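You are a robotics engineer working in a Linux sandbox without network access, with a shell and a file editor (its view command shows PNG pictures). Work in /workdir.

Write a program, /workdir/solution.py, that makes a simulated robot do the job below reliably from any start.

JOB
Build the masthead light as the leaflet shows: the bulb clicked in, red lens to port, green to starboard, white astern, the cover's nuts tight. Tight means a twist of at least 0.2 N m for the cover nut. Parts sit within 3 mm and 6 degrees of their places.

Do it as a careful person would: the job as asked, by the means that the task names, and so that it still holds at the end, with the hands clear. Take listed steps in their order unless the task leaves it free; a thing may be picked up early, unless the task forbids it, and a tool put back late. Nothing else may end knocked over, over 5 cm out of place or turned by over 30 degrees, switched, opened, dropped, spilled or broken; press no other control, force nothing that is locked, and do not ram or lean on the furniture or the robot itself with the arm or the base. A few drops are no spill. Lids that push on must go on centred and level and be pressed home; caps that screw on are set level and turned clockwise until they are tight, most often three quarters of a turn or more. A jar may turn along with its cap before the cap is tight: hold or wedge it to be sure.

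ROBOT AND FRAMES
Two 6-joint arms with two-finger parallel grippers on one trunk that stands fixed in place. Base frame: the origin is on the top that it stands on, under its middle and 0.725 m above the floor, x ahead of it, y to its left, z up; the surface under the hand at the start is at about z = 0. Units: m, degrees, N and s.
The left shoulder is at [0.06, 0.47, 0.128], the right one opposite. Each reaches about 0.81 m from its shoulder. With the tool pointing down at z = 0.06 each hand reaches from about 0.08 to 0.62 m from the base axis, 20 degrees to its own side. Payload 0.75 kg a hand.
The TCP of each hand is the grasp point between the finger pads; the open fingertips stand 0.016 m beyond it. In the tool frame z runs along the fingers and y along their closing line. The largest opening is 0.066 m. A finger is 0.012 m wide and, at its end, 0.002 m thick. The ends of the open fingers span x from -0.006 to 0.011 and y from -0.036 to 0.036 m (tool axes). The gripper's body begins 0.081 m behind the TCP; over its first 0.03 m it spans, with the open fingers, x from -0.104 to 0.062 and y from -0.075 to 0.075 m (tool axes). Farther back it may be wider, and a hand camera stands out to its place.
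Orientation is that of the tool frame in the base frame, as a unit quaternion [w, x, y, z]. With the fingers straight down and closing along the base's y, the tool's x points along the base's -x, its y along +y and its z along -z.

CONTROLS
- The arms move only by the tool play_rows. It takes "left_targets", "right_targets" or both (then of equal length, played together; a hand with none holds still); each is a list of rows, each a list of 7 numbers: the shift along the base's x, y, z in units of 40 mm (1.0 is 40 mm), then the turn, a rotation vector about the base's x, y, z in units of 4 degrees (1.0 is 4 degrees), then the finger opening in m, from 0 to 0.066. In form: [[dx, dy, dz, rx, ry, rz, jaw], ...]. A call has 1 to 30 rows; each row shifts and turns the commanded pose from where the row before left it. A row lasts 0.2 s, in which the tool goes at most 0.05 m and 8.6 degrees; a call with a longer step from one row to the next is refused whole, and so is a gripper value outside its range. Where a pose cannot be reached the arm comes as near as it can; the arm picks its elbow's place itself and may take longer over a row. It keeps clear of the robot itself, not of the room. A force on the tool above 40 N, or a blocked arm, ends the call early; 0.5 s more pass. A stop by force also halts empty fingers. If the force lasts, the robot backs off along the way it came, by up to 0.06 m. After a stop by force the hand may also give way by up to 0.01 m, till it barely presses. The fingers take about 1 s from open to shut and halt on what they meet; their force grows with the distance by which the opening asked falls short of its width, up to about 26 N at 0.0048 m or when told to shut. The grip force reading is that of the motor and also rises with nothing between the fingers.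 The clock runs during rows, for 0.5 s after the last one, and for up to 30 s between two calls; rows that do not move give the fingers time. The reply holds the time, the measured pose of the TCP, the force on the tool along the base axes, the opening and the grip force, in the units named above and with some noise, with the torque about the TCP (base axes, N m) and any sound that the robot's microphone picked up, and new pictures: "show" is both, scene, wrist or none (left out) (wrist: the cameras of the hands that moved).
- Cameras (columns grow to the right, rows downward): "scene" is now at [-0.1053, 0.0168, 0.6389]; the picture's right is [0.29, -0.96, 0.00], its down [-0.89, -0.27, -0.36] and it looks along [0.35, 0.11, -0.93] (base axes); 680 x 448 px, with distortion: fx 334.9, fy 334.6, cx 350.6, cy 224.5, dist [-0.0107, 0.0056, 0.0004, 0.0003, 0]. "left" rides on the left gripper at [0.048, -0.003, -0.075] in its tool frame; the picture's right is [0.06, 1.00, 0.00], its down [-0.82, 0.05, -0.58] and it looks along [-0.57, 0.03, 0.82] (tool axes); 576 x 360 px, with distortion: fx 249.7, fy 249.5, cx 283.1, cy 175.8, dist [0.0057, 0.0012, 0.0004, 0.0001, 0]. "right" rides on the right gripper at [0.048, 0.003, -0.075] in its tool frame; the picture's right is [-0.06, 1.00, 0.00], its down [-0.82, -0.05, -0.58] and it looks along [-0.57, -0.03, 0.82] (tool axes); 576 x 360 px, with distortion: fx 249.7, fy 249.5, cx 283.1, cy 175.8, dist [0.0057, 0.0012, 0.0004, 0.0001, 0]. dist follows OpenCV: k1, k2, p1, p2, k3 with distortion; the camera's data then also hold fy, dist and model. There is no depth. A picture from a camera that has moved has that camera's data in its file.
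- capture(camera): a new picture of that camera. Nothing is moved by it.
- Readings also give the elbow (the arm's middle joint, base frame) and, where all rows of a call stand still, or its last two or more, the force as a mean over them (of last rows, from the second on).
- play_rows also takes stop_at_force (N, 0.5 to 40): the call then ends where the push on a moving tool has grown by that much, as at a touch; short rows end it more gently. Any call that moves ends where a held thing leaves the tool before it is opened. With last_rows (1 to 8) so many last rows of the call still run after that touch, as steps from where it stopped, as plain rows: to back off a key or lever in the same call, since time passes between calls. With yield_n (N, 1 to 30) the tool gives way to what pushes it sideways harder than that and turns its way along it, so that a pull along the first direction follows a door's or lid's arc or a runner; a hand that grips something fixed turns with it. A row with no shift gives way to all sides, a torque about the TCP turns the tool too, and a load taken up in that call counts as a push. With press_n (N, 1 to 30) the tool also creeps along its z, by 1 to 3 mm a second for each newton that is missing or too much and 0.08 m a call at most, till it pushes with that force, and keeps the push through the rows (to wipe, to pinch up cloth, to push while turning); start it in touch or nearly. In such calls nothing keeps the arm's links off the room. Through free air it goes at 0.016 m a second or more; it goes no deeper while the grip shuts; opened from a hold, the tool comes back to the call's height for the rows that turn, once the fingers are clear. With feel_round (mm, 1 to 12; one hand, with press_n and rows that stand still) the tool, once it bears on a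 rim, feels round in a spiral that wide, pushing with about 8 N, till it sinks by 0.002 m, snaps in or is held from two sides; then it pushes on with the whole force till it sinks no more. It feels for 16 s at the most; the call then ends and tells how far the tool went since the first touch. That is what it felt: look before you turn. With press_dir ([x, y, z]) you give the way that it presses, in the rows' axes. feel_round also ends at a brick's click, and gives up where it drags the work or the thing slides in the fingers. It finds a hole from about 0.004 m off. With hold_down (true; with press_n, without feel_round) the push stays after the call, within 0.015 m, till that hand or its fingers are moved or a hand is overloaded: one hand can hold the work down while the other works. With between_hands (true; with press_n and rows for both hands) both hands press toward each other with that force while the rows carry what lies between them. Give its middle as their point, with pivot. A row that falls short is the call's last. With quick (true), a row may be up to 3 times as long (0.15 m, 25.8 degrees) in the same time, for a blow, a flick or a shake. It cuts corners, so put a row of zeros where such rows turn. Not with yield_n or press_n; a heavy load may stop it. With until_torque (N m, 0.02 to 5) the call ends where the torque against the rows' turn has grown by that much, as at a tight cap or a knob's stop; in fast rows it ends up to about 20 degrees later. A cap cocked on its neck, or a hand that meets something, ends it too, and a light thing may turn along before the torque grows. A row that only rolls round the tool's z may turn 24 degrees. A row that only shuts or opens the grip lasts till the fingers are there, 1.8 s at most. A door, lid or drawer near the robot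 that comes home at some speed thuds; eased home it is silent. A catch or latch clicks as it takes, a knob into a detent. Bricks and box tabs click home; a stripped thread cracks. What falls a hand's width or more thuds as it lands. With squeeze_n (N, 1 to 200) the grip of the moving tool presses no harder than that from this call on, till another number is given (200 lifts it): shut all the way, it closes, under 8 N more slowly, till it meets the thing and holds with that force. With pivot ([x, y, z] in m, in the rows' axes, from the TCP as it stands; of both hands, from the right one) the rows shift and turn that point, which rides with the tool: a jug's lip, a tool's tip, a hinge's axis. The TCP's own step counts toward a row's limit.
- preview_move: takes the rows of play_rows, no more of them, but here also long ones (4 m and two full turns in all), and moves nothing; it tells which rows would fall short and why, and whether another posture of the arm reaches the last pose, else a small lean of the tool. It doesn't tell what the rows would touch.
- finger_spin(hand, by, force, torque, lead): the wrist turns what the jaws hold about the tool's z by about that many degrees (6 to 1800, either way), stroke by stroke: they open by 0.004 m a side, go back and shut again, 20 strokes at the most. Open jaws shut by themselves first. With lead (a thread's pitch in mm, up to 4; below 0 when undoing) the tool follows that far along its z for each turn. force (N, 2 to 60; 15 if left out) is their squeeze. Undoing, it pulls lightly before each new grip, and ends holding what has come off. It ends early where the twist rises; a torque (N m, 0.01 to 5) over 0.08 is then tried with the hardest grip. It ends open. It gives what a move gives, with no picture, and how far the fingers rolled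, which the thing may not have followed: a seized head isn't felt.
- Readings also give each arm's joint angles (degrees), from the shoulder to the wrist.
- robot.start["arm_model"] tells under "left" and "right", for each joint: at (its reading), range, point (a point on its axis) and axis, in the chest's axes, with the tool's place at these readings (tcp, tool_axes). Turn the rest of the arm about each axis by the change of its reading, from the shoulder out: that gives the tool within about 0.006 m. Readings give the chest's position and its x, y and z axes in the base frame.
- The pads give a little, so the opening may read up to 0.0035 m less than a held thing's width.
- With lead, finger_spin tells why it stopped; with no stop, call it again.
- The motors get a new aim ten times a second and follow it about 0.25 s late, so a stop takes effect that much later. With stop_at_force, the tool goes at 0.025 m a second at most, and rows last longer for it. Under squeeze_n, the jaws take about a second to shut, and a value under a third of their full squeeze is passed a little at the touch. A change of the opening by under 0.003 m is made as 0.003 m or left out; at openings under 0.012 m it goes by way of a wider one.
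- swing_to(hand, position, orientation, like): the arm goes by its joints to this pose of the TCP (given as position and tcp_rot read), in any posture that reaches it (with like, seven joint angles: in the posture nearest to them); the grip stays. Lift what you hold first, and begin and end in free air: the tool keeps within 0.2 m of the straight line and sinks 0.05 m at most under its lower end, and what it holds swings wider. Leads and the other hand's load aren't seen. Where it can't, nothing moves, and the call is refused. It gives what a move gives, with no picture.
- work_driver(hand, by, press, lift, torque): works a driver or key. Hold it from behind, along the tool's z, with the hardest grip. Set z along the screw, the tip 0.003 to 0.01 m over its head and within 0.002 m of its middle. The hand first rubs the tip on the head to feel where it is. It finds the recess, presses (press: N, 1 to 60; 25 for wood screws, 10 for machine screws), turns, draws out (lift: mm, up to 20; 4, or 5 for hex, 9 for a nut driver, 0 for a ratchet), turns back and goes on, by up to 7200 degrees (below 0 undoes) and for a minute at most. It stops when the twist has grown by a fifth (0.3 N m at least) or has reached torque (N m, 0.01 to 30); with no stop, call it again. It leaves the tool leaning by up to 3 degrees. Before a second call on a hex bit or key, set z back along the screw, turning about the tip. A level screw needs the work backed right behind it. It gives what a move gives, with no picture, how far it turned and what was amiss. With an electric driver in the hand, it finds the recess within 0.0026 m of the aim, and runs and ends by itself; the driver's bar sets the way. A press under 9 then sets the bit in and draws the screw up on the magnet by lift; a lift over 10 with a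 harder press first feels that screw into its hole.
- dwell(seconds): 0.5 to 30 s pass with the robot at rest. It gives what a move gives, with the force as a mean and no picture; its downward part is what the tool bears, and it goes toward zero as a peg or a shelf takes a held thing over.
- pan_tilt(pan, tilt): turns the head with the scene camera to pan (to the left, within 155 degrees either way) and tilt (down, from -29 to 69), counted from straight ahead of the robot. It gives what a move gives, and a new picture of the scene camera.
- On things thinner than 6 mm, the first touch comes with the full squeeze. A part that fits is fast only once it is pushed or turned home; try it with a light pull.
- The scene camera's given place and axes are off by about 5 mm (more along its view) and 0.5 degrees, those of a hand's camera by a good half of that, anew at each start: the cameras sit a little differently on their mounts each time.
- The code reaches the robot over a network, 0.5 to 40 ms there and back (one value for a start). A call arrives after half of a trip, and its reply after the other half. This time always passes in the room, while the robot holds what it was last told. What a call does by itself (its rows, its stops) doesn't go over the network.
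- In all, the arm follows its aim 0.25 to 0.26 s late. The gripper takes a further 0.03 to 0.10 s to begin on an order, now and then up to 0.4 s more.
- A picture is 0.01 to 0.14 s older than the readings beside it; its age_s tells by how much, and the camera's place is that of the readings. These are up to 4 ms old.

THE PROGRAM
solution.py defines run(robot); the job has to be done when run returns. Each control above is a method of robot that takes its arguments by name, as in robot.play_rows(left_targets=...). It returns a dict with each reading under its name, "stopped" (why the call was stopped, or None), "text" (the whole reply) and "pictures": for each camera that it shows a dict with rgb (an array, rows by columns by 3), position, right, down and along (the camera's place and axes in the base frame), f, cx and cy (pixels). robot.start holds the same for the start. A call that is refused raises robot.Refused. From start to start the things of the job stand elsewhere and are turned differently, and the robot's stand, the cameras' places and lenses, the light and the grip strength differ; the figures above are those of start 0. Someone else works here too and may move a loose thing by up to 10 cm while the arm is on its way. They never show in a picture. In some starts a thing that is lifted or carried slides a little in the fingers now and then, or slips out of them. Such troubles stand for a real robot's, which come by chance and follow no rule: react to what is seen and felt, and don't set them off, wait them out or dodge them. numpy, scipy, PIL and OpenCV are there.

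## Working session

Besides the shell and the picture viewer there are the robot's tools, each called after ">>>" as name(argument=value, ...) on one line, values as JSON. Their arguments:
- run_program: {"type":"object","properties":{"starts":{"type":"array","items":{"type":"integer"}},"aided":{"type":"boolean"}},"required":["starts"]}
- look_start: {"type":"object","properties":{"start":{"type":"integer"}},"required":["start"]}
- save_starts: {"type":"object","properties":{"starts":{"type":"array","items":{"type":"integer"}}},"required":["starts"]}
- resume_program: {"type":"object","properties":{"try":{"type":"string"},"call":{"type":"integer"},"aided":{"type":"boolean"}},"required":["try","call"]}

Start 0 reads:
clock: 0.0
left_position: [0.2837, 0.4359, 0.3095]
left_tcp_rot: [-0.006, 0.0, 1.0, 0.002]
left_ft_force: [-0.6, 0.0, -0.7]
left_ft_torque: [-0.05, -0.06, -0.01]
left_grip_width: 0.0659
left_grip_force: 0.0
left_joint angles: [8.8, -22.5, 0.0, 96.9, -0.1, 106.4, 8.6]
left_elbow: [0.001, 0.479, 0.4279]
right_position: [0.3969, -0.4698, 0.3045]
right_tcp_rot: [-0.007, 0.001, 1.0, -0.001]
right_ft_force: [-0.2, 0.3, 0.9]
right_ft_torque: [-0.01, 0.0, 0.0]
right_grip_width: 0.0659
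right_grip_force: 0.0
right_joint angles: [0.1, -2.0, 0.0, 77.7, -0.1, 105.2, 0.2]
right_elbow: [0.109, -0.4699, 0.43]
chest position: [0.0, -0.0001, 0.128]
chest axes: [[1.0, 0.0, 0.0], [0.0, 1.0, 0.0], [0.0, 0.0, 1.0]]
head pan, tilt: [17.1, 68.8]
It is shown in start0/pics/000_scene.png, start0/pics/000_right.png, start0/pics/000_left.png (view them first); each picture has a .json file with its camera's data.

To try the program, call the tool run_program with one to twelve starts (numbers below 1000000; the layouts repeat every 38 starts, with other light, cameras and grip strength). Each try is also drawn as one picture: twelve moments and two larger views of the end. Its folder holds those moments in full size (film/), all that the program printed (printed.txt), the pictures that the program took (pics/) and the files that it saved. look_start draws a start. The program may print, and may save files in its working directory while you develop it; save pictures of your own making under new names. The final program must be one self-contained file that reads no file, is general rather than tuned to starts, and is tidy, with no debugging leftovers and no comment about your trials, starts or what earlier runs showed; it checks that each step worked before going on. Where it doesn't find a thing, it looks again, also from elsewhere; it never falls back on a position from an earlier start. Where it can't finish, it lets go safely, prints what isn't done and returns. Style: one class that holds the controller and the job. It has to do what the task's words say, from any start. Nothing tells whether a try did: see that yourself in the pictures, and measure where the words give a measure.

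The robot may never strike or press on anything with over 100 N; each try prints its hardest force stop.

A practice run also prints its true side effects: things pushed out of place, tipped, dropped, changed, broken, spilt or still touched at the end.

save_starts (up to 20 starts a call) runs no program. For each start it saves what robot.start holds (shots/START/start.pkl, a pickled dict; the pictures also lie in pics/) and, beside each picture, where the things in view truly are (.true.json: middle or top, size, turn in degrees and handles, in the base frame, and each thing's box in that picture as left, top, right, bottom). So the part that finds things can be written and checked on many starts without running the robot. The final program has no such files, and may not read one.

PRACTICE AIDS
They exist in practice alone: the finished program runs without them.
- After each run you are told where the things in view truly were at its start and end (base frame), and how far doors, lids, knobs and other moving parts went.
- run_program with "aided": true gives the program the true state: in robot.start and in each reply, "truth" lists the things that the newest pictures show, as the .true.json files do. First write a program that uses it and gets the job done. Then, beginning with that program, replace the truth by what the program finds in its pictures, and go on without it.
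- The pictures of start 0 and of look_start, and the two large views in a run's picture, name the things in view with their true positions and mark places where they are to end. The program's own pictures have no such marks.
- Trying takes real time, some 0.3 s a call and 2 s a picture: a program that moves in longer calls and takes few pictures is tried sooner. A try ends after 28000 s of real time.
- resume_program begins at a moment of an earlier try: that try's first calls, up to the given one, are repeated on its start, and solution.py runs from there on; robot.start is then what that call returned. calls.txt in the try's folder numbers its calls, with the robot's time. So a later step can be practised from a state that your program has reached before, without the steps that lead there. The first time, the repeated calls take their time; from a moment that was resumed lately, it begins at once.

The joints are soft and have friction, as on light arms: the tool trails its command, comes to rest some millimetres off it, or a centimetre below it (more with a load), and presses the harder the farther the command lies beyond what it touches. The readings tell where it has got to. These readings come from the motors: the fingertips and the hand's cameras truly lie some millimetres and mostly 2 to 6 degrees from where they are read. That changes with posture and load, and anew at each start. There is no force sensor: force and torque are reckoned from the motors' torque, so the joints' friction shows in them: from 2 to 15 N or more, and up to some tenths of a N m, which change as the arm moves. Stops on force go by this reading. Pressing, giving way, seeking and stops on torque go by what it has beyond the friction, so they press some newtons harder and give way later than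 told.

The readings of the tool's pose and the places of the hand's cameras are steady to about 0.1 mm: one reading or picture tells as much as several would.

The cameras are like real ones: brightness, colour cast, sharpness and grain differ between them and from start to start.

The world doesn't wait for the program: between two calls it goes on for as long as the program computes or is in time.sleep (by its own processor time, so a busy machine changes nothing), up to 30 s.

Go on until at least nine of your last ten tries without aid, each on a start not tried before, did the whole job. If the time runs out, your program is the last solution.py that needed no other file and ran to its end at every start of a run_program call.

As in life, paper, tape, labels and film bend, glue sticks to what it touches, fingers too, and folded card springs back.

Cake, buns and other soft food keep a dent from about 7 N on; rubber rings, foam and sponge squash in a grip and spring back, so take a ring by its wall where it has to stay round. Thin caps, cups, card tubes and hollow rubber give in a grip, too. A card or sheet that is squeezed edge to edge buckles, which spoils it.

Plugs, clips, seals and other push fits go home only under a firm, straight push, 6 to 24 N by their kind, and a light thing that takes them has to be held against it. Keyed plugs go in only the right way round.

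```bash
cd /workdir; ls -laR . | head -50; cat start0/pics/*.json; nproc; python3 -c "import cv2, scipy, numpy; print(cv2.__version__, scipy.__version__, numpy.__version__)"
```

```text
.:
total 16
drwxr-xr-x  4 agent agent 4096 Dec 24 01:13 .
drwxr-xr-x 22 root  root  4096 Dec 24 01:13 ..
drwxr-xr-x  2 agent agent 4096 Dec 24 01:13 pics
drwxr-xr-x  3 agent agent 4096 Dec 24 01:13 start0

./pics:
total 8
drwxr-xr-x 2 agent agent 4096 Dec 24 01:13 .
drwxr-xr-x 4 agent agent 4096 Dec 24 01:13 ..

./start0:
total 12
drwxr-xr-x 3 agent agent 4096 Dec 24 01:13 .
drwxr-xr-x 4 agent agent 4096 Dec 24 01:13 ..
drwxr-xr-x 2 agent agent 4096 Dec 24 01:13 pics

./start0/pics:
total 1048
drwxr-xr-x 2 agent agent   4096 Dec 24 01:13 .
drwxr-xr-x 3 agent agent   4096 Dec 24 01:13 ..
-rw-r--r-- 1 agent agent    275 Jan  1  1970 000_left.json
-rw-r--r-- 1 agent agent 286789 Jan  1  1970 000_left.png
-rw-r--r-- 1 agent agent    277 Jan  1  1970 000_right.json
-rw-r--r-- 1 agent agent 285412 Jan  1  1970 000_right.png
-rw-r--r-- 1 agent agent    276 Jan  1  1970 000_scene.json
-rw-r--r-- 1 agent agent 473275 Jan  1  1970 000_scene.png
{"position": [0.2372, 0.4324, 0.3852], "right": [-0.0587, 0.9983, 0.0042], "down": [0.8233, 0.0461, 0.5657], "along": [0.5646, 0.0366, -0.8246], "f": 249.7, "cx": 283.1, "cy": 175.8, "fy": 249.5, "dist": [0.0057, 0.0012, 0.0004, 0.0001, 0], "model": "radial", "age_s": 0.082}{"position": [0.3503, -0.4664, 0.3803], "right": [0.0622, 0.9981, -0.003], "down": [0.8245, -0.0498, 0.5637], "along": [0.5625, -0.0375, -0.8259], "f": 249.7, "cx": 283.1, "cy": 175.8, "fy": 249.5, "dist": [0.0057, 0.0012, 0.0004, 0.0001, 0], "model": "radial", "age_s": 0.069}{"position": [-0.1053, 0.0168, 0.6389], "right": [0.2942, -0.9557, 0.0], "down": [-0.8908, -0.2743, -0.3624], "along":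 [0.3463, 0.1066, -0.932], "f": 334.9, "cx": 350.6, "cy": 224.5, "fy": 334.6, "dist": [-0.0107, 0.0056, 0.0004, 0.0003, 0], "model": "radial", "age_s": 0.086}2
4.12.0 1.16.1 2.3.5
```

View /workdir/start0/pics/000_scene.png

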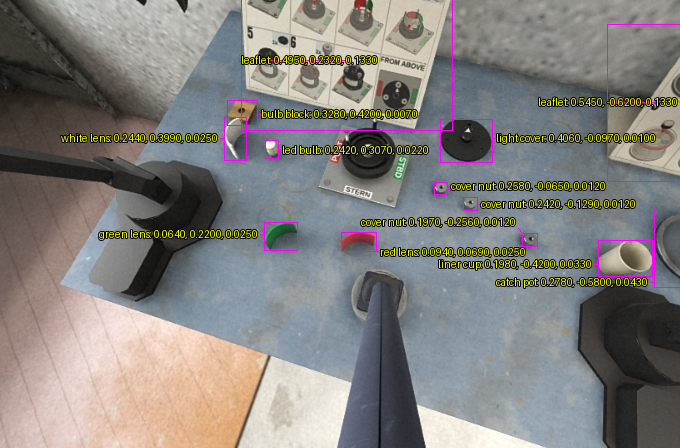

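View /workdir/start0/pics/000_right.png

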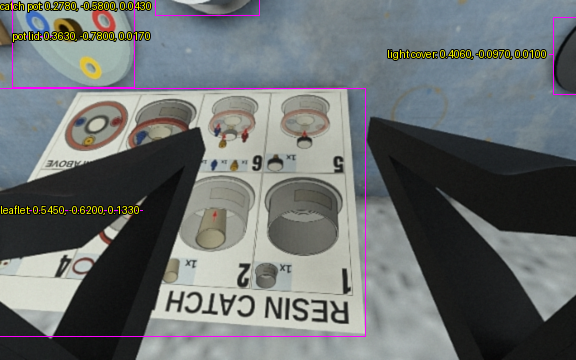

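View /workdir/start0/pics/000_left.png

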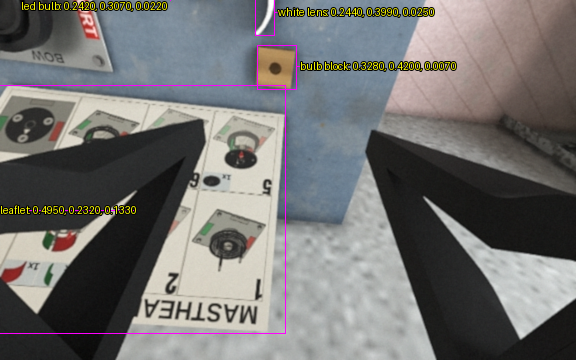

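>>> save_starts(starts=[0,1,2,3,4,5,6,7,8,9,10,11,12,13,14,15,16,17,18,19])

```text
shots/0: start.pkl, pics/000_scene.true.json, pics/000_right.true.json, pics/000_left.true.json
shots/1: start.pkl, pics/000_scene.true.json, pics/000_right.true.json, pics/000_left.true.json
shots/2: start.pkl, pics/000_scene.true.json, pics/000_right.true.json, pics/000_left.true.json
shots/3: start.pkl, pics/000_scene.true.json, pics/000_right.true.json, pics/000_left.true.json
shots/4: start.pkl, pics/000_scene.true.json, pics/000_right.true.json, pics/000_left.true.json
shots/5: start.pkl, pics/000_scene.true.json, pics/000_right.true.json, pics/000_left.true.json
shots/6: start.pkl, pics/000_scene.true.json, pics/000_right.true.json, pics/000_left.true.json
shots/7: start.pkl, pics/000_scene.true.json, pics/000_right.true.json, pics/000_left.true.json
shots/8: start.pkl, pics/000_scene.true.json, pics/000_right.true.json, pics/000_left.true.json
shots/9: start.pkl, pics/000_scene.true.json, pics/000_right.true.json, pics/000_left.true.json
shots/10: start.pkl, pics/000_scene.true.json, pics/000_right.true.json, pics/000_left.true.json
shots/11: start.pkl, pics/000_scene.true.json, pics/000_right.true.json, pics/000_left.true.json
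shots/12: start.pkl, pics/000_scene.true.json, pics/000_right.true.json, pics/000_left.true.json
shots/13: start.pkl, pics/000_scene.true.json, pics/000_right.true.json, pics/000_left.true.json
shots/14: start.pkl, pics/000_scene.true.json, pics/000_right.true.json, pics/000_left.true.json
shots/15: start.pkl, pics/000_scene.true.json, pics/000_right.true.json, pics/000_left.true.json
shots/16: start.pkl, pics/000_scene.true.json, pics/000_right.true.json, pics/000_left.true.json
shots/17: start.pkl, pics/000_scene.true.json, pics/000_right.true.json, pics/000_left.true.json
shots/18: start.pkl, pics/000_scene.true.json, pics/000_right.true.json, pics/000_left.true.json
shots/19: start.pkl, pics/000_scene.true.json, pics/000_right.true.json, pics/000_left.true.json
```

>>> look_start(start=1)

```text
clock: 0.0
left_position: [0.3387, 0.4362, 0.3034]
left_tcp_rot: [-0.006, 0.0, 1.0, 0.001]
left_ft_force: [0.0, -0.3, 0.2]
left_ft_torque: [0.01, -0.01, -0.04]
left_grip_width: 0.066
left_grip_force: 0.0
left_joint angles: [6.9, -12.8, 0.0, 89.5, 0.0, 104.1, 6.9]
left_elbow: [0.051, 0.471, 0.4341]
right_position: [0.3008, -0.4708, 0.325]
right_tcp_rot: [-0.005, 0.001, 1.0, -0.001]
right_ft_force: [-0.5, 1.0, 0.6]
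right_ft_torque: [-0.03, 0.01, 0.03]
right_grip_width: 0.066
right_grip_force: 0.0
right_joint angles: [-0.1, -19.1, 0.0, 90.9, -0.1, 108.9, 0.0]
right_elbow: [0.018, -0.4699, 0.4312]
chest position: [-0.0, -0.0001, 0.1279]
chest axes: [[1.0, 0.0, 0.0], [0.0, 1.0, 0.0], [0.0, 0.0, 1.0]]
head pan, tilt: [13.7, 49.9]
pictures: runs/002_start1/pics/000_scene.png, runs/002_start1/pics/000_right.png, runs/002_start1/pics/000_left.png
```

>>> save_starts(starts=[20,21,22,23,24,25,26,27,28,29,30,31,32,33,34,35,36,37,38,39])

```text
shots/20: start.pkl, pics/000_scene.true.json, pics/000_right.true.json, pics/000_left.true.json
shots/21: start.pkl, pics/000_scene.true.json, pics/000_right.true.json, pics/000_left.true.json
shots/22: start.pkl, pics/000_scene.true.json, pics/000_right.true.json, pics/000_left.true.json
shots/23: start.pkl, pics/000_scene.true.json, pics/000_right.true.json, pics/000_left.true.json
shots/24: start.pkl, pics/000_scene.true.json, pics/000_right.true.json, pics/000_left.true.json
shots/25: start.pkl, pics/000_scene.true.json, pics/000_right.true.json, pics/000_left.true.json
shots/26: start.pkl, pics/000_scene.true.json, pics/000_right.true.json, pics/000_left.true.json
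shots/27: start.pkl, pics/000_scene.true.json, pics/000_right.true.json, pics/000_left.true.json
shots/28: start.pkl, pics/000_scene.true.json, pics/000_right.true.json, pics/000_left.true.json
shots/29: start.pkl, pics/000_scene.true.json, pics/000_right.true.json, pics/000_left.true.json
shots/30: start.pkl, pics/000_scene.true.json, pics/000_right.true.json, pics/000_left.true.json
shots/31: start.pkl, pics/000_scene.true.json, pics/000_right.true.json, pics/000_left.true.json
shots/32: start.pkl, pics/000_scene.true.json, pics/000_right.true.json, pics/000_left.true.json
shots/33: start.pkl, pics/000_scene.true.json, pics/000_right.true.json, pics/000_left.true.json
shots/34: start.pkl, pics/000_scene.true.json, pics/000_right.true.json, pics/000_left.true.json
shots/35: start.pkl, pics/000_scene.true.json, pics/000_right.true.json, pics/000_left.true.json
shots/36: start.pkl, pics/000_scene.true.json, pics/000_right.true.json, pics/000_left.true.json
shots/37: start.pkl, pics/000_scene.true.json, pics/000_right.true.json, pics/000_left.true.json
shots/38: start.pkl, pics/000_scene.true.json, pics/000_right.true.json, pics/000_left.true.json
shots/39: start.pkl, pics/000_scene.true.json, pics/000_right.true.json, pics/000_left.true.json
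```

```bash
cd /workdir; ls shots/0 shots/0/pics; cat shots/0/pics/000_scene.true.json; python3 -c "
import pickle
d=pickle.load(open('shots/0/start.pkl','rb'))
for k,v in d.items():
    if k!='pictures': print(k, v)
print({k:(v if k!='rgb' else v.shape) for k,v in d['pictures']['scene'].items()})
"
```

```text
shots/0:
pics
start.pkl

shots/0/pics:
000_left.json
000_left.png
000_left.true.json
000_right.json
000_right.png
000_right.true.json
000_scene.json
000_scene.png
000_scene.true.json
{"time_s": 0.0, "things": [{"name": "red lens", "centre": [0.094, 0.069, 0.025], "size": [0.018, 0.067, 0.05], "yaw": 27.0, "tilt": 0, "foot_top_z": [0.0, 0.05], "box": [341, 232, 376, 251]}, {"name": "green lens", "centre": [0.064, 0.22, 0.025], "size": [0.018, 0.067, 0.05], "yaw": 53.0, "tilt": 0, "foot_top_z": [0.0, 0.05], "box": [264, 222, 297, 250]}, {"name": "white lens", "centre": [0.244, 0.399, 0.025], "size": [0.024, 0.077, 0.05], "yaw": 102.0, "tilt": 0, "foot_top_z": [0.0, 0.05], "box": [224, 117, 246, 160]}, {"name": "light cover", "centre": [0.406, -0.097, 0.01], "size": [0.114, 0.114, 0.019], "yaw": -91.0, "tilt": 0, "foot_top_z": [0.0, 0.019], "box": [440, 119, 492, 162]}, {"name": "led bulb", "centre": [0.242, 0.307, 0.022], "size": [0.021, 0.021, 0.044], "yaw": 91.0, "tilt": 0, "foot_top_z": [0.0, 0.044], "box": [265, 140, 278, 158]}, {"name": "cover nut", "centre": [0.242, -0.129, 0.012], "size": [0.025, 0.025, 0.023], "yaw": -42.0, "tilt": 0, "foot_top_z": [0.0, 0.023], "box": [463, 197, 477, 210]}, {"name": "cover nut", "centre": [0.197, -0.256, 0.012], "size": [0.025, 0.025, 0.023], "yaw": -164.0, "tilt": 0, "foot_top_z": [0.0, 0.023], "box": [522, 233, 537, 246]}, {"name": "cover nut", "centre": [0.258, -0.065, 0.012], "size": [0.025, 0.025, 0.023], "yaw": 110.0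, "tilt": 0, "foot_top_z": [0.0, 0.023], "box": [434, 182, 447, 194]}, {"name": "leaflet", "centre": [0.545, -0.62, 0.133], "size": [0.42, 0.193, 0.265], "yaw": -90.0, "tilt": 0, "foot_top_z": [0.0, 0.265], "box": [607, 24, 704, 181]}, {"name": "bulb block", "centre": [0.328, 0.42, 0.007], "size": [0.05, 0.05, 0.014], "yaw": -90.0, "tilt": 0, "foot_top_z": [0.0, 0.014], "box": [227, 100, 257, 125]}, {"name": "catch pot", "centre": [0.278, -0.58, 0.043], "size": [0.15, 0.15, 0.085], "yaw": -90.0, "tilt": 0, "foot_top_z": [0.0, 0.085], "box": [654, 209, 704, 287]}, {"name": "liner cup", "centre": [0.198, -0.42, 0.033], "size": [0.056, 0.055, 0.066], "yaw": -90.0, "tilt": 0, "foot_top_z": [0.0, 0.066], "box": [598, 240, 652, 276]}, {"name": "leaflet", "centre": [0.495, 0.232, 0.133], "size": [0.42, 0.193, 0.265], "yaw": -90.0, "tilt": 0, "foot_top_z": [0.0, 0.265], "box": [241, -8, 452, 130]}, {"name": "pot lid", "centre": [0.363, -0.78, 0.017], "size": [0.148, 0.148, 0.033], "yaw": -90.0, "tilt": 0, "foot_top_z": [0.0, 0.033]}]}stopped None
text clock: 0.0
left_position: [0.2837, 0.4359, 0.3095]
left_tcp_rot: [-0.006, 0.0, 1.0, 0.002]
left_ft_force: [-0.6, 0.0, -0.7]
left_ft_torque: [-0.05, -0.06, -0.01]
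left_grip_width: 0.0659
left_grip_force: 0.0
left_joint angles: [8.8, -22.5, 0.0, 96.9, -0.1, 106.4, 8.6]
left_elbow: [0.001, 0.479, 0.4279]
right_position: [0.3969, -0.4698, 0.3045]
right_tcp_rot: [-0.007, 0.001, 1.0, -0.001]
right_ft_force: [-0.2, 0.3, 0.9]
right_ft_torque: [-0.01, 0.0, 0.0]
right_grip_width: 0.0659
right_grip_force: 0.0
right_joint angles: [0.1, -2.0, 0.0, 77.7, -0.1, 105.2, 0.2]
right_elbow: [0.109, -0.4699, 0.43]
chest position: [0.0, -0.0001, 0.128]
chest axes: [[1.0, 0.0, 0.0], [0.0, 1.0, 0.0], [0.0, 0.0, 1.0]]
head pan, tilt: [17.1, 68.8]
clock 0.0
left_position [0.2837, 0.4359, 0.3095]
left_tcp_rot [-0.006, 0.0, 1.0, 0.002]
left_ft_force [-0.6, 0.0, -0.7]
left_ft_torque [-0.05, -0.06, -0.01]
left_grip_width 0.0659
left_grip_force 0.0
left_joint angles [8.8, -22.5, 0.0, 96.9, -0.1, 106.4, 8.6]
left_elbow [0.001, 0.479, 0.4279]
right_position [0.3969, -0.4698, 0.3045]
right_tcp_rot [-0.007, 0.001, 1.0, -0.001]
right_ft_force [-0.2, 0.3, 0.9]
right_ft_torque [-0.01, 0.0, 0.0]
right_grip_width 0.0659
right_grip_force 0.0
right_joint angles [0.1, -2.0, 0.0, 77.7, -0.1, 105.2, 0.2]
right_elbow [0.109, -0.4699, 0.43]
chest position [0.0, -0.0001, 0.128]
chest axes [[1.0, 0.0, 0.0], [0.0, 1.0, 0.0], [0.0, 0.0, 1.0]]
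head pan, tilt [17.1, 68.8]
arm_model {'left': {'at': [8.75, -22.53, 0.0, 96.86, -0.12, 106.41, 8.63], 'range': [[-175.0, 175.0], [-104.0, 70.0], [0.0, 0.0], [2.0, 178.0], [-175.0, 175.0], [-105.0, 126.0], [-175.0, 175.0]], 'point': [[0.06, 0.47, -0.048], [0.06, 0.47, 0.0], [0.06, 0.47, 0.0], [0.0007, 0.4791, 0.3], [0.1911, 0.4498, 0.354], [0.2862, 0.4352, 0.381], [0.2849, 0.4356, 0.2763]], 'axis': [[0.0, 0.0, -1.0], [0.1522, 0.9884, 0.0], [0.0, 0.0, 0.0], [0.1522, 0.9884, 0.0], [-0.9516, 0.1465, -0.2702], [0.1516, 0.9884, 0.0021], [0.0124, -0.004, 0.9999]], 'slides': [False, False, False, False, False, False, False], 'tcp': [0.2838, 0.436, 0.1813], 'tool_axes': [[-0.9999, 0.0008, 0.0116], [0.0008, 1.0, 0.004], [-0.0116, 0.004, -0.9999]]}, 'right': {'at': [0.11, -1.98, 0.0, 77.66, -0.08, 105.16, 0.16], 'range': [[-175.0, 175.0], [-104.0, 70.0], [0.0, 0.0], [2.0, 178.0], [-175.0, 175.0], [-105.0, 126.0], [-175.0, 175.0]], 'point': [[0.06, -0.47, -0.048], [0.06, -0.47, 0.0], [0.06, -0.47, 0.0], [0.1091, -0.4699, 0.3019], [0.3029, -0.4696, 0.3514], [0.3998, -0.4694, 0.3761], [0.3983, -0.4695, 0.2714]], 'axis': [[0.0, 0.0, 1.0], [-0.0019, 1.0, 0.0], [0.0, 0.0, 0.0], [-0.0019, 1.0, 0.0], [0.9689, 0.0018, 0.2474], [-0.0015, 1.0, -0.0014], [-0.0145, -0.0014, -0.9999]], 'slides': [False, False, False, False, False, False, False], 'tcp': [0.397, -0.4697, 0.1764], 'tool_axes': [[-0.9999, 0.002, 0.0137], [0.002, 1.0, -0.0014], [-0.0137, -0.0014, -0.9999]]}}
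{'position': array([-0.1053,  0.0168,  0.6389]), 'right': array([ 0.2942, -0.9557,  0.    ]), 'down': array([-0.8908, -0.2743, -0.3624]), 'along': array([ 0.3463,  0.1066, -0.932 ]), 'f': 334.9, 'cx': 350.6, 'cy': 224.5, 'fy': 334.6, 'dist': array([-0.0107,  0.0056,  0.0004,  0.0003,  0.    ]), 'model': 'radial', 'age_s': 0.086, 'rgb': (448, 680, 3)}
```

View /workdir/runs/002_start1/pics/000_scene.png

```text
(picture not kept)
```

```bash
cd /workdir; mkdir -p tools view; cat > tools/summ.py <<'E'
import json,glob,pickle
for s in range(40):
    T={}
    for c in ['scene','left','right']:
        for t in json.load(open(f'shots/{s}/pics/000_{c}.true.json'))['things']:
            T[(t['name'],tuple(t['centre']))]=t
    d=pickle.load(open(f'shots/{s}/start.pkl','rb'))
    out=[]
    for (n,c),t in T.items():
        if n in('catch pot','liner cup','pot lid','rim seal'): continue
        if n=='leaflet' and c[1]<-0.3: continue
        out.append(f"{n.replace(' lens','').replace('light ','').replace('cover nut','N').replace('bulb block','blk').replace('led ','')}({c[0]*100:.0f},{c[1]*100:.0f}{',%d'%t['yaw'] if 'lens' in n or n=='light cover' else ''}{' T%d'%t['tilt'] if t['tilt'] else ''}{' z%.3f'%t['foot_top_z'][0] if t['foot_top_z'][0] else ''})")
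    print(s,d['head pan, tilt'],' '.join(out))
E
python3 tools/summ.py
cat > tools/mont.py <<'E'
import sys,cv2,numpy as np
def mont(files,out,cols=3,scale=1.0):
    ims=[cv2.imread(f) if isinstance(f,str) else f for f in files]
    ims=[cv2.resize(i,None,fx=scale,fy=scale,interpolation=cv2.INTER_CUBIC if scale>1 else cv2.INTER_AREA) for i in ims]
    h=max(i.shape[0] for i in ims);w=max(i.shape[1] for i in ims)
    rows=(len(ims)+cols-1)//cols
    M=np.zeros((rows*h,cols*w,3),np.uint8)
    for k,i in enumerate(ims):
        M[k//cols*h:k//cols*h+i.shape[0],k%cols*w:k%cols*w+i.shape[1]]=i
        if isinstance(files[k],str): cv2.putText(M,'/'.join(files[k].replace('/pics','').split('/')[-2:]),(k%cols*w+3,k//cols*h+12),0,0.4,(0,255,255),1)
    cv2.imwrite(out,M)
if __name__=='__main__':
    mont(sys.argv[4:],sys.argv[1],int(sys.argv[2]),float(sys.argv[3]))
E
python3 tools/mont.py view/m.png 3 1 shots/{2,3,4,5,6,7,8,9,10}/pics/000_scene.png
```

```text
0 [17.1, 68.8] red(9,7,27) green(6,22,53) white(24,40,102) cover(41,-10,-91) bulb(24,31) N(24,-13) N(20,-26) N(26,-6) blk(33,42) leaflet(50,23)
1 [13.7, 49.9] red(24,50,73) green(48,24,87) white(35,25,-180) cover(45,-13,20) bulb(45,29) N(22,12) N(18,-8) N(19,8) blk(43,42)
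2 [7.4, 51.2] red(41,22,-125) green(31,42,-20) white(17,27,157) cover(43,-16,30) bulb(14,3) N(13,-16) N(14,10) N(44,-2) blk(38,37) leaflet(57,18)
3 [19.0, 55.3] red(17,12,-97) green(29,24,141) white(44,24,-30) cover(44,-16,-26) bulb(25,18) N(26,12) N(33,-19) N(32,-5) blk(43,42) leaflet(64,11)
4 [-12.9, 63.0] red(23,24,-75) green(33,23,56) white(20,10,-81) cover(16,-13,92) bulb(40,19) N(20,18) N(19,1) N(31,-15) blk(38,37) leaflet(58,8)
5 [2.5, 62.8] red(27,36,96) green(38,21,-115) white(37,29,129) cover(18,13,20) bulb(22,24) N(49,-12) N(30,-12) N(23,-6) blk(43,42)
6 [-2.9, 68.0] red(13,8,-174) green(16,27,-134) white(26,21,46) cover(40,-23,-139) bulb(27,37) N(37,-9) N(28,-12) N(26,-34) blk(30,40) leaflet(58,12)
7 [26.2, 53.9] red(20,51,-22) green(35,30,152) white(20,8,-162) cover(29,-7,3) bulb(16,30) N(35,19) N(52,-14) N(19,1) blk(38,42) leaflet(59,14)
8 [15.4, 63.0] red(10,11,-52) green(9,22,6) white(29,31,43) cover(38,-6,38) bulb(45,34) N(34,-22) N(20,1) N(27,18) blk(43,42)
9 [25.0, 57.2] red(26,21,-19) green(36,43,-177) white(14,20,174) cover(40,-11,1) bulb(35,23 T90 z-0.004) N(21,18) N(18,8) N(18,2) blk(43,42)
10 [1.6, 67.8] red(15,4,-172) green(28,35,-115) white(31,23,-110) cover(13,-17,4) bulb(41,19) N(33,-14) N(36,-8) N(42,-22) blk(38,37) leaflet(57,13)
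11 [9.1, 60.0] red(18,26,170) green(52,33,-80) white(21,38,-145) cover(32,-22,-35) bulb(19,13) N(14,-1) N(41,-8) N(22,-1) blk(38,37)
12 [24.1, 63.6] red(20,26,-178) green(7,19,68) white(16,36,-49) cover(33,-12,-125) bulb(34,23) N(19,-8) N(1,-11) N(16,-16) blk(33,42) leaflet(54,11)
13 [21.6, 50.8] red(40,24,128) green(32,53,-119) white(20,15,68) cover(34,-18,138) bulb(18,28) N(37,-3) N(28,-6) N(23,-16) blk(38,42)
14 [-8.8, 57.0] red(35,16,-110) green(31,26,90) white(22,26,-39) cover(40,-19,77) bulb(36,31) N(14,-19) N(28,-14) N(24,-7) blk(38,37) leaflet(59,17)
15 [31.5, 54.5] red(22,29,-147) green(23,41,141) white(47,34,96) cover(17,3,125) bulb(19,19) N(33,-12) N(38,-9) N(17,-14) blk(38,37)
16 [-6.4, 59.8] red(18,3,-179) green(35,31,-133) white(17,16,-72) cover(36,-8,-157) bulb(27,34) N(13,-4) N(20,-12) N(41,-28) blk(38,42) leaflet(56,11)
17 [-8.2, 63.4] red(26,28,165) green(47,42,-84) white(25,17,-120) cover(33,-23,-140) bulb(19,-0) N(43,4) N(23,-7) N(36,-8) leaflet(57,4) blk(38,37)
18 [-5.0, 63.1] red(15,15,-141) green(45,31,3) white(6,14,3) cover(33,-20,82) bulb(26,21) N(29,-31) N(12,9) N(14,3) blk(38,37)
19 [41.2, 68.8] red(18,39,-177) green(34,25,39) white(20,21,77) cover(13,10,104) bulb(29,32) N(38,13) N(16,-7) N(8,-9) blk(33,42) leaflet(54,15)
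20 [9.4, 67.4] red(10,16,-133) green(33,29,-117) white(26,34,-177) cover(36,-18,-93) bulb(40,40) N(19,24) N(8,-4) N(30,-6) blk(33,42)
21 [23.8, 51.1] red(31,21,-141) green(27,51,-175) white(18,26,174) cover(30,-10,5) bulb(25,24) N(13,17) N(13,26) N(12,7) blk(33,42) leaflet(50,12)
22 [14.8, 61.6] red(15,18,97) green(24,38,-176) white(25,25,-60) cover(24,-8,-8) bulb(27,31) N(11,-0) N(13,11) N(19,7) blk(38,47) leaflet(56,11)
23 [-0.6, 56.0] red(28,21,115) green(17,4,-113) white(23,15,-100) cover(38,-25,-138) bulb(47,31) N(46,-2) N(23,-15) N(36,-8) blk(38,37)
24 [15.3, 62.1] red(16,0,4) green(21,37,-86) white(8,11,-104) cover(34,-10,57) bulb(26,30) N(22,-6) N(21,-1) N(11,-22) blk(33,42) leaflet(53,22)
25 [9.4, 62.8] red(22,45,-162) green(38,51,-111) white(30,31,36) cover(33,-18,173) bulb(13,18) N(16,7) N(25,-4) N(10,8) blk(38,42) leaflet(53,17)
26 [14.8, 56.5] red(44,31,135) green(28,38,93) white(21,19,-147) cover(34,-20,2) bulb(34,22) N(40,-7) N(26,-6) N(17,-0) blk(38,42)
27 [-1.7, 62.9] red(36,28,-157) green(42,33,160) white(36,22,89) cover(38,-22,109) bulb(47,30) N(44,-4) N(12,-15) N(37,-4) blk(43,42) leaflet(64,16)
28 [3.6, 61.2] red(23,34,49) green(44,25,0) white(24,24,-152) cover(29,-13,170) bulb(44,8) N(39,-12) N(20,8) N(24,-3) blk(38,37) leaflet(60,14)
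29 [10.0, 60.6] red(10,25,-2) green(38,20,-126) white(24,30,101) cover(14,8,-145) bulb(47,44) N(29,-22) N(18,-20) N(34,-17) blk(38,37)
30 [-4.2, 58.5] red(24,26,-75) green(40,20,32) white(44,-9,-14) cover(38,-24,83) bulb(33,17) N(24,-10) N(17,12) N(18,-3) blk(38,37) leaflet(59,13)
31 [17.1, 59.7] red(25,43,-39) green(38,45,-5) white(33,28,-79) cover(32,-16,79) bulb(15,4) N(29,22) N(36,22) N(22,-18) blk(38,37)
32 [20.0, 51.8] red(20,27,-145) green(52,48,158) white(9,10,-62) cover(38,-10,-96) bulb(46,51) N(22,-9) N(27,-4) N(26,-18) blk(38,42) leaflet(60,15)
33 [5.8, 65.3] red(21,10,-84) green(25,43,145) white(41,19,30) cover(39,-28,141) bulb(45,32) N(13,3) N(27,20) N(43,-4) blk(38,37)
34 [-1.3, 68.8] red(23,26,-153) green(42,28,85) white(18,-1,-110) cover(14,12,6) bulb(45,8) N(32,-17) N(43,-3) N(41,-14) blk(38,37) leaflet(59,10)
35 [4.1, 67.1] red(25,20,-123) green(15,26,-151) white(26,39,1) cover(28,-21,-145) bulb(43,23) N(13,4) N(19,-2) N(42,-20) blk(38,37) leaflet(58,5)
36 [-10.0, 51.6] red(21,3,-104) green(22,10,129) white(36,26,-48) cover(42,-19,38) bulb(40,18 T90 z-0.002) N(45,-5) N(50,1) N(14,-13) blk(43,37) leaflet(64,12)
37 [13.0, 62.8] red(19,40,96) green(36,29,158) white(50,8,31) cover(15,8,34) bulb(33,20) N(42,27) N(43,0) N(32,-9) blk(43,42)
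38 [5.5, 58.9] red(9,7,27) green(6,22,53) white(24,40,102) cover(41,-10,-91) bulb(24,31) N(24,-13) N(20,-26) N(26,-6) blk(33,42) leaflet(50,23)
39 [21.1, 54.2] red(24,50,73) green(48,24,87) white(35,25,-180) cover(45,-13,20) bulb(45,29) N(22,12) N(18,-8) N(19,8) blk(43,42)
```

View /workdir/view/m.png

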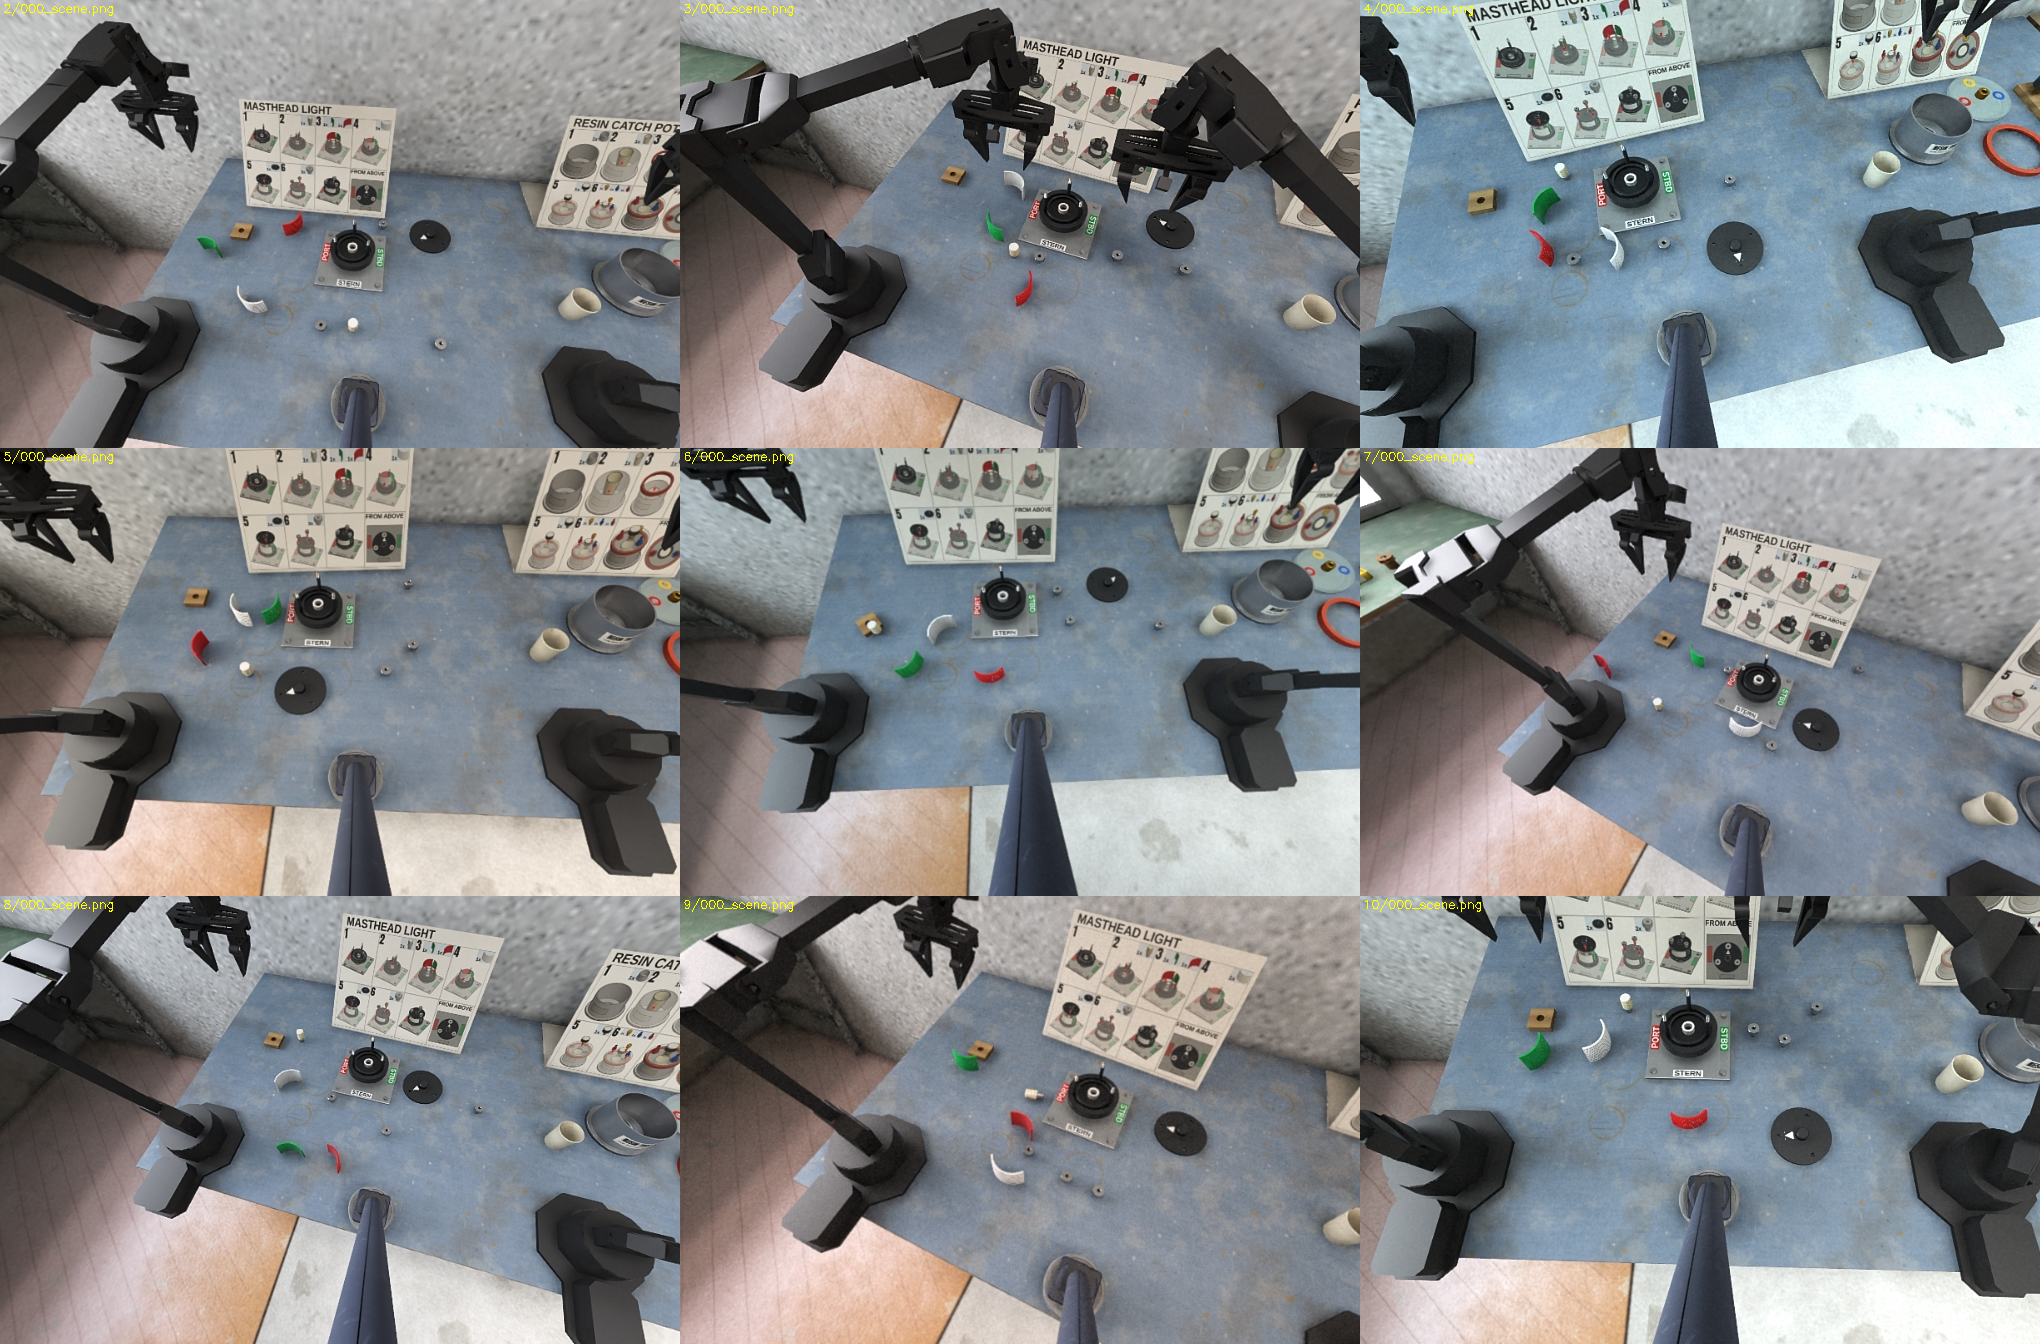

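```bash
cd /workdir; mkdir -p dev; cat > dev/lib0.py <<'E'
import numpy as np, pickle, os, time
from scipy.spatial.transform import Rotation as Rot
def q2R(q): return Rot.from_quat([q[1],q[2],q[3],q[0]]).as_matrix()
def down(yaw,lean=0):
    return Rot.from_euler('z',yaw,degrees=True).as_matrix()@Rot.from_euler('y',-lean,degrees=True).as_matrix()@np.diag([-1.,1,-1])
class C:
    def __init__(s,robot):
        s.r=robot; s.last=robot.start; s.jaw={h:s.last[h+'_grip_width'] for h in('left','right')}; s.log=[]
        s.cmd={h:s.pose(h) for h in ('left','right')}
    def pose(s,h): return np.array(s.last[h+'_position']),q2R(s.last[h+'_tcp_rot'])
    def take(s,r,tag=''):
        s.last={**s.last,**r}; s.log.append((tag,r)); return r
    def move(s,h,p,R,jaw=None,step=0.03,astep=6,hold=2,frm='meas',**kw):
        p0,R0=s.pose(h) if frm=='meas' else s.cmd[h]
        if jaw is not None: s.jaw[h]=jaw
        d=np.array(p)-p0; rv=Rot.from_matrix(R@R0.T).as_rotvec(degrees=True)
        n=int(max(1,np.ceil(np.linalg.norm(d)/step),np.ceil(np.linalg.norm(rv)/astep)))
        n=min(n,30-hold)
        rows=[list(d/n/0.04)+list(rv/n/4)+[min(s.jaw[h],0.066)]]*n+[[0]*6+[min(s.jaw[h],0.066)]]*hold
        r=s.take(s.r.play_rows(**{h+'_targets':[[float(x) for x in w] for w in rows]},**kw))
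        s.cmd[h]=(np.array(p),R)
        p1,R1=s.pose(h)
        print('move',h,np.round(p,4),'err mm',np.round((p1-p)*1000,1),'deg',np.round(Rot.from_matrix(R1@R.T).as_rotvec(degrees=True),2),r['stopped'],r[h+'_ft_force'],r[h+'_joint angles'])
        return r
    def cap(s,c,tag=''): return s.take(s.r.capture(camera=c),tag)
    def save(s): pickle.dump(s.log,open('log.pkl','wb'))
E
cat dev/lib0.py > solution.py; cat >> solution.py <<'E'
def run(robot):
    print(os.getcwd(), [m for m in dir(robot) if not m.startswith('_')])
    c=C(robot)
    print(robot.start.get('truth'))
    r=c.take(robot.pan_tilt(pan=0,tilt=55)); print(r['text'])
    for p,lean in [((0.41,0.33,0.22),30),((0.41,0.23,0.22),30),((0.41,0.13,0.22),30),((0.37,0.13,0.15),15),((0.37,0.23,0.15),15),((0.37,0.33,0.15),15)]:
        r=c.move('left',p,down(0,lean)); c.cap('left')
    print(r['text'])
    r=c.take(robot.play_rows(left_targets=[[0,0,0,0,0,0,0.066]]*3)); print(r['text'])
    r=c.take(robot.play_rows(left_targets=[[0,0,0,0,0,0,0.066]]*3)); print(r['text'])
    for p,yaw,lean in [((0.32,0.11,0.15),0,0),((0.32,0.11,0.12),-45,0),((0.32,0.11,0.12),-90,0),((0.32,0.11,0.12),-135,0),((0.32,0.11,0.12),45,0),((0.242,0.307,0.08),-45,0),((0.22,0.33,0.08),-45,0),((0.094,0.069,0.09),-80,0),((0.064,0.22,0.09),-80,0),((0.25,-0.06,0.07),-70,0)]:
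        c.move('left',p,down(yaw,lean)); c.move('left',p,down(yaw,lean)); r=c.cap('left')
    print(r['text'],r.keys(),r.get('truth'))
    c.move('left',(0.25,0.3,0.2),down(-30))
    for p,yaw,lean in [((0.33,-0.2,0.2),45,0),((0.40,-0.1,0.1),45,0),((0.40,-0.1,0.05),45,0),((0.242,-0.129,0.05),45,0),((0.242,-0.129,0.03),45,0)]:
        c.move('right',p,down(yaw,lean));c.move('right',p,down(yaw,lean)); r=c.cap('right')
    print(robot.preview_move(right_targets=[[5,5,0,0,0,0,0.066]]))
    c.save()
E
```

```text
(no output)
```

>>> run_program(starts=[0], aided=true)

```text
start 0: the program ran to its end; ended at 68 s after 62 calls; force stops 1, the hardest at 63 N; side effects: none; picture: runs/004_start0/film.png
truly, at the start (base frame, m): red lens middle [0.094, 0.069, 0.025], turned 27.0 degrees; green lens middle [0.064, 0.22, 0.025], turned 53.0 degrees; white lens middle [0.244, 0.399, 0.025], turned 102.0 degrees; light cover middle [0.406, -0.097, 0.01], turned -91.0 degrees; led bulb middle [0.242, 0.307, 0.022], turned 91.0 degrees; cover nut middle [0.242, -0.129, 0.012], turned -42.0 degrees; cover nut middle [0.197, -0.256, 0.012], turned -164.0 degrees; cover nut middle [0.258, -0.065, 0.012], turned 110.0 degrees; leaflet middle [0.545, -0.62, 0.133], turned -90.0 degrees; bulb block middle [0.328, 0.42, 0.007], turned -90.0 degrees; catch pot middle [0.278, -0.58, 0.043], turned -90.0 degrees; liner cup middle [0.198, -0.42, 0.033], turned -90.0 degrees; leaflet middle [0.495, 0.232, 0.133], turned -90.0 degrees; pot lid middle [0.363, -0.78, 0.017], turned -90.0 degrees
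truly, at the end (base frame, m): red lens middle [0.094, 0.069, 0.025], turned 27.0 degrees; green lens middle [0.064, 0.22, 0.025], turned 53.0 degrees; white lens middle [0.244, 0.399, 0.025], turned 102.0 degrees; light cover middle [0.406, -0.097, 0.01], turned -91.0 degrees; led bulb middle [0.242, 0.307, 0.022], turned 91.0 degrees; cover nut middle [0.242, -0.129, 0.012], turned -42.0 degrees; cover nut middle [0.197, -0.256, 0.012], turned -164.0 degrees; cover nut middle [0.258, -0.065, 0.012], turned 110.0 degrees; liner cup middle [0.198, -0.42, 0.033], turned -90.0 degrees; leaflet middle [0.495, 0.232, 0.133], turned -90.0 degrees; bulb block middle [0.328, 0.42, 0.007], turned -90.0 degrees
, 2.3]
move right [ 0.242 -0.129  0.05 ] err mm [ 1.7 -3.5 -5.7] deg [-1.14  0.65 -0.08] None [4.8, 8.3, -1.8] [61.5, 14.8, 0.0, 107.1, 0.0, 59.5, 16.5]
move right [ 0.242 -0.129  0.05 ] err mm [-0.7  0.5  0.1] deg [-0.04  0.11 -0.08] None [4.9, 7.8, -1.8] [62.1, 14.0, 0.0, 107.1, 0.0, 59.1, 17.1]
move right [ 0.242 -0.129  0.03 ] err mm [0.2 2.  9.4] deg [ 0.99 -0.58 -0.08] None [1.2, 0.8, 3.9] [62.1, 14.6, 0.0, 108.6, 0.0, 55.7, 17.1]
move right [ 0.242 -0.129  0.03 ] err mm [-0.9  0.3  0. ] deg [ 0.3  -0.12  0.18] None [0.1, 1.1, 3.1] [62.1, 15.8, 0.0, 108.9, 0.0, 55.1, 16.8]
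{'stopped': None, 'text': 'right hand would fall short: row 1 (row 1: the arm would meet the other arm; short by 0.229 m and 0.0 degrees; no clear posture reaches the last pose from here)', 'right hand would fall short': 'row 1 (row 1: the arm would meet the other arm; short by 0.229 m and 0.0 degrees; no clear posture reaches the last pose from here)', 'truth': [{'name': 'red lens', 'centre': [0.094, 0.069, 0.025], 'size': [0.018, 0.067, 0.05], 'yaw': 27.0, 'tilt': 0, 'foot_top_z': [0.0, 0.05]}, {'name': 'green lens', 'centre': [0.064, 0.22, 0.025], 'size': [0.018, 0.067, 0.05], 'yaw': 53.0, 'tilt': 0, 'foot_top_z': [0.0, 0.05]}, {'name': 'white lens', 'centre': [0.244, 0.399, 0.025], 'size': [0.024, 0.077, 0.05], 'yaw': 102.0, 'tilt': 0, 'foot_top_z': [0.0, 0.05]}, {'name': 'light cover', 'centre': [0.406, -0.097, 0.01], 'size': [0.114, 0.114, 0.019], 'yaw': -91.0, 'tilt': 0, 'foot_top_z': [0.0, 0.019]}, {'name': 'led bulb', 'centre': [0.242, 0.307, 0.022], 'size': [0.021, 0.021, 0.044], 'yaw': 91.0, 'tilt': 0, 'foot_top_z': [0.0, 0.044]}, {'name': 'cover nut', 'centre': [0.242, -0.129, 0.012], 'size': [0.025, 0.025, 0.023], 'yaw': -42.0, 'tilt': 0, 'foot_top_z': [0.0, 0.023]}, {'name': 'cover nut', 'centre': [0.197, -0.256, 0.012], 'size': [0.025, 0.025, 0.023], 'yaw': -164.0, 'tilt': 0, 'foot_top_z': [0.0, 0.023]}, {'name': 'cover nut', 'centre': [0.258, -0.065, 0.012], 'size': [0.025, 0.025, 0.023], 'yaw': 110.0, 'tilt': 0, 'foot_top_z': [0.0, 0.023]}, {'name': 'liner cup', 'centre': [0.198, -0.42, 0.033], 'size': [0.056, 0.055, 0.066], 'yaw': -90.0, 'tilt': 0, 'foot_top_z': [0.0, 0.066]}, {'name': 'leaflet', 'centre': [0.495, 0.232, 0.133], 'size': [0.42, 0.193, 0.265], 'yaw': -90.0, 'tilt': 0, 'foot_top_z': [0.0, 0.265]}, {'name': 'bulb block', 'centre': [0.328, 0.42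, 0.007], 'size': [0.05, 0.05, 0.014], 'yaw': -90.0, 'tilt': 0, 'foot_top_z': [0.0, 0.014]}], 'pictures': {}}
```

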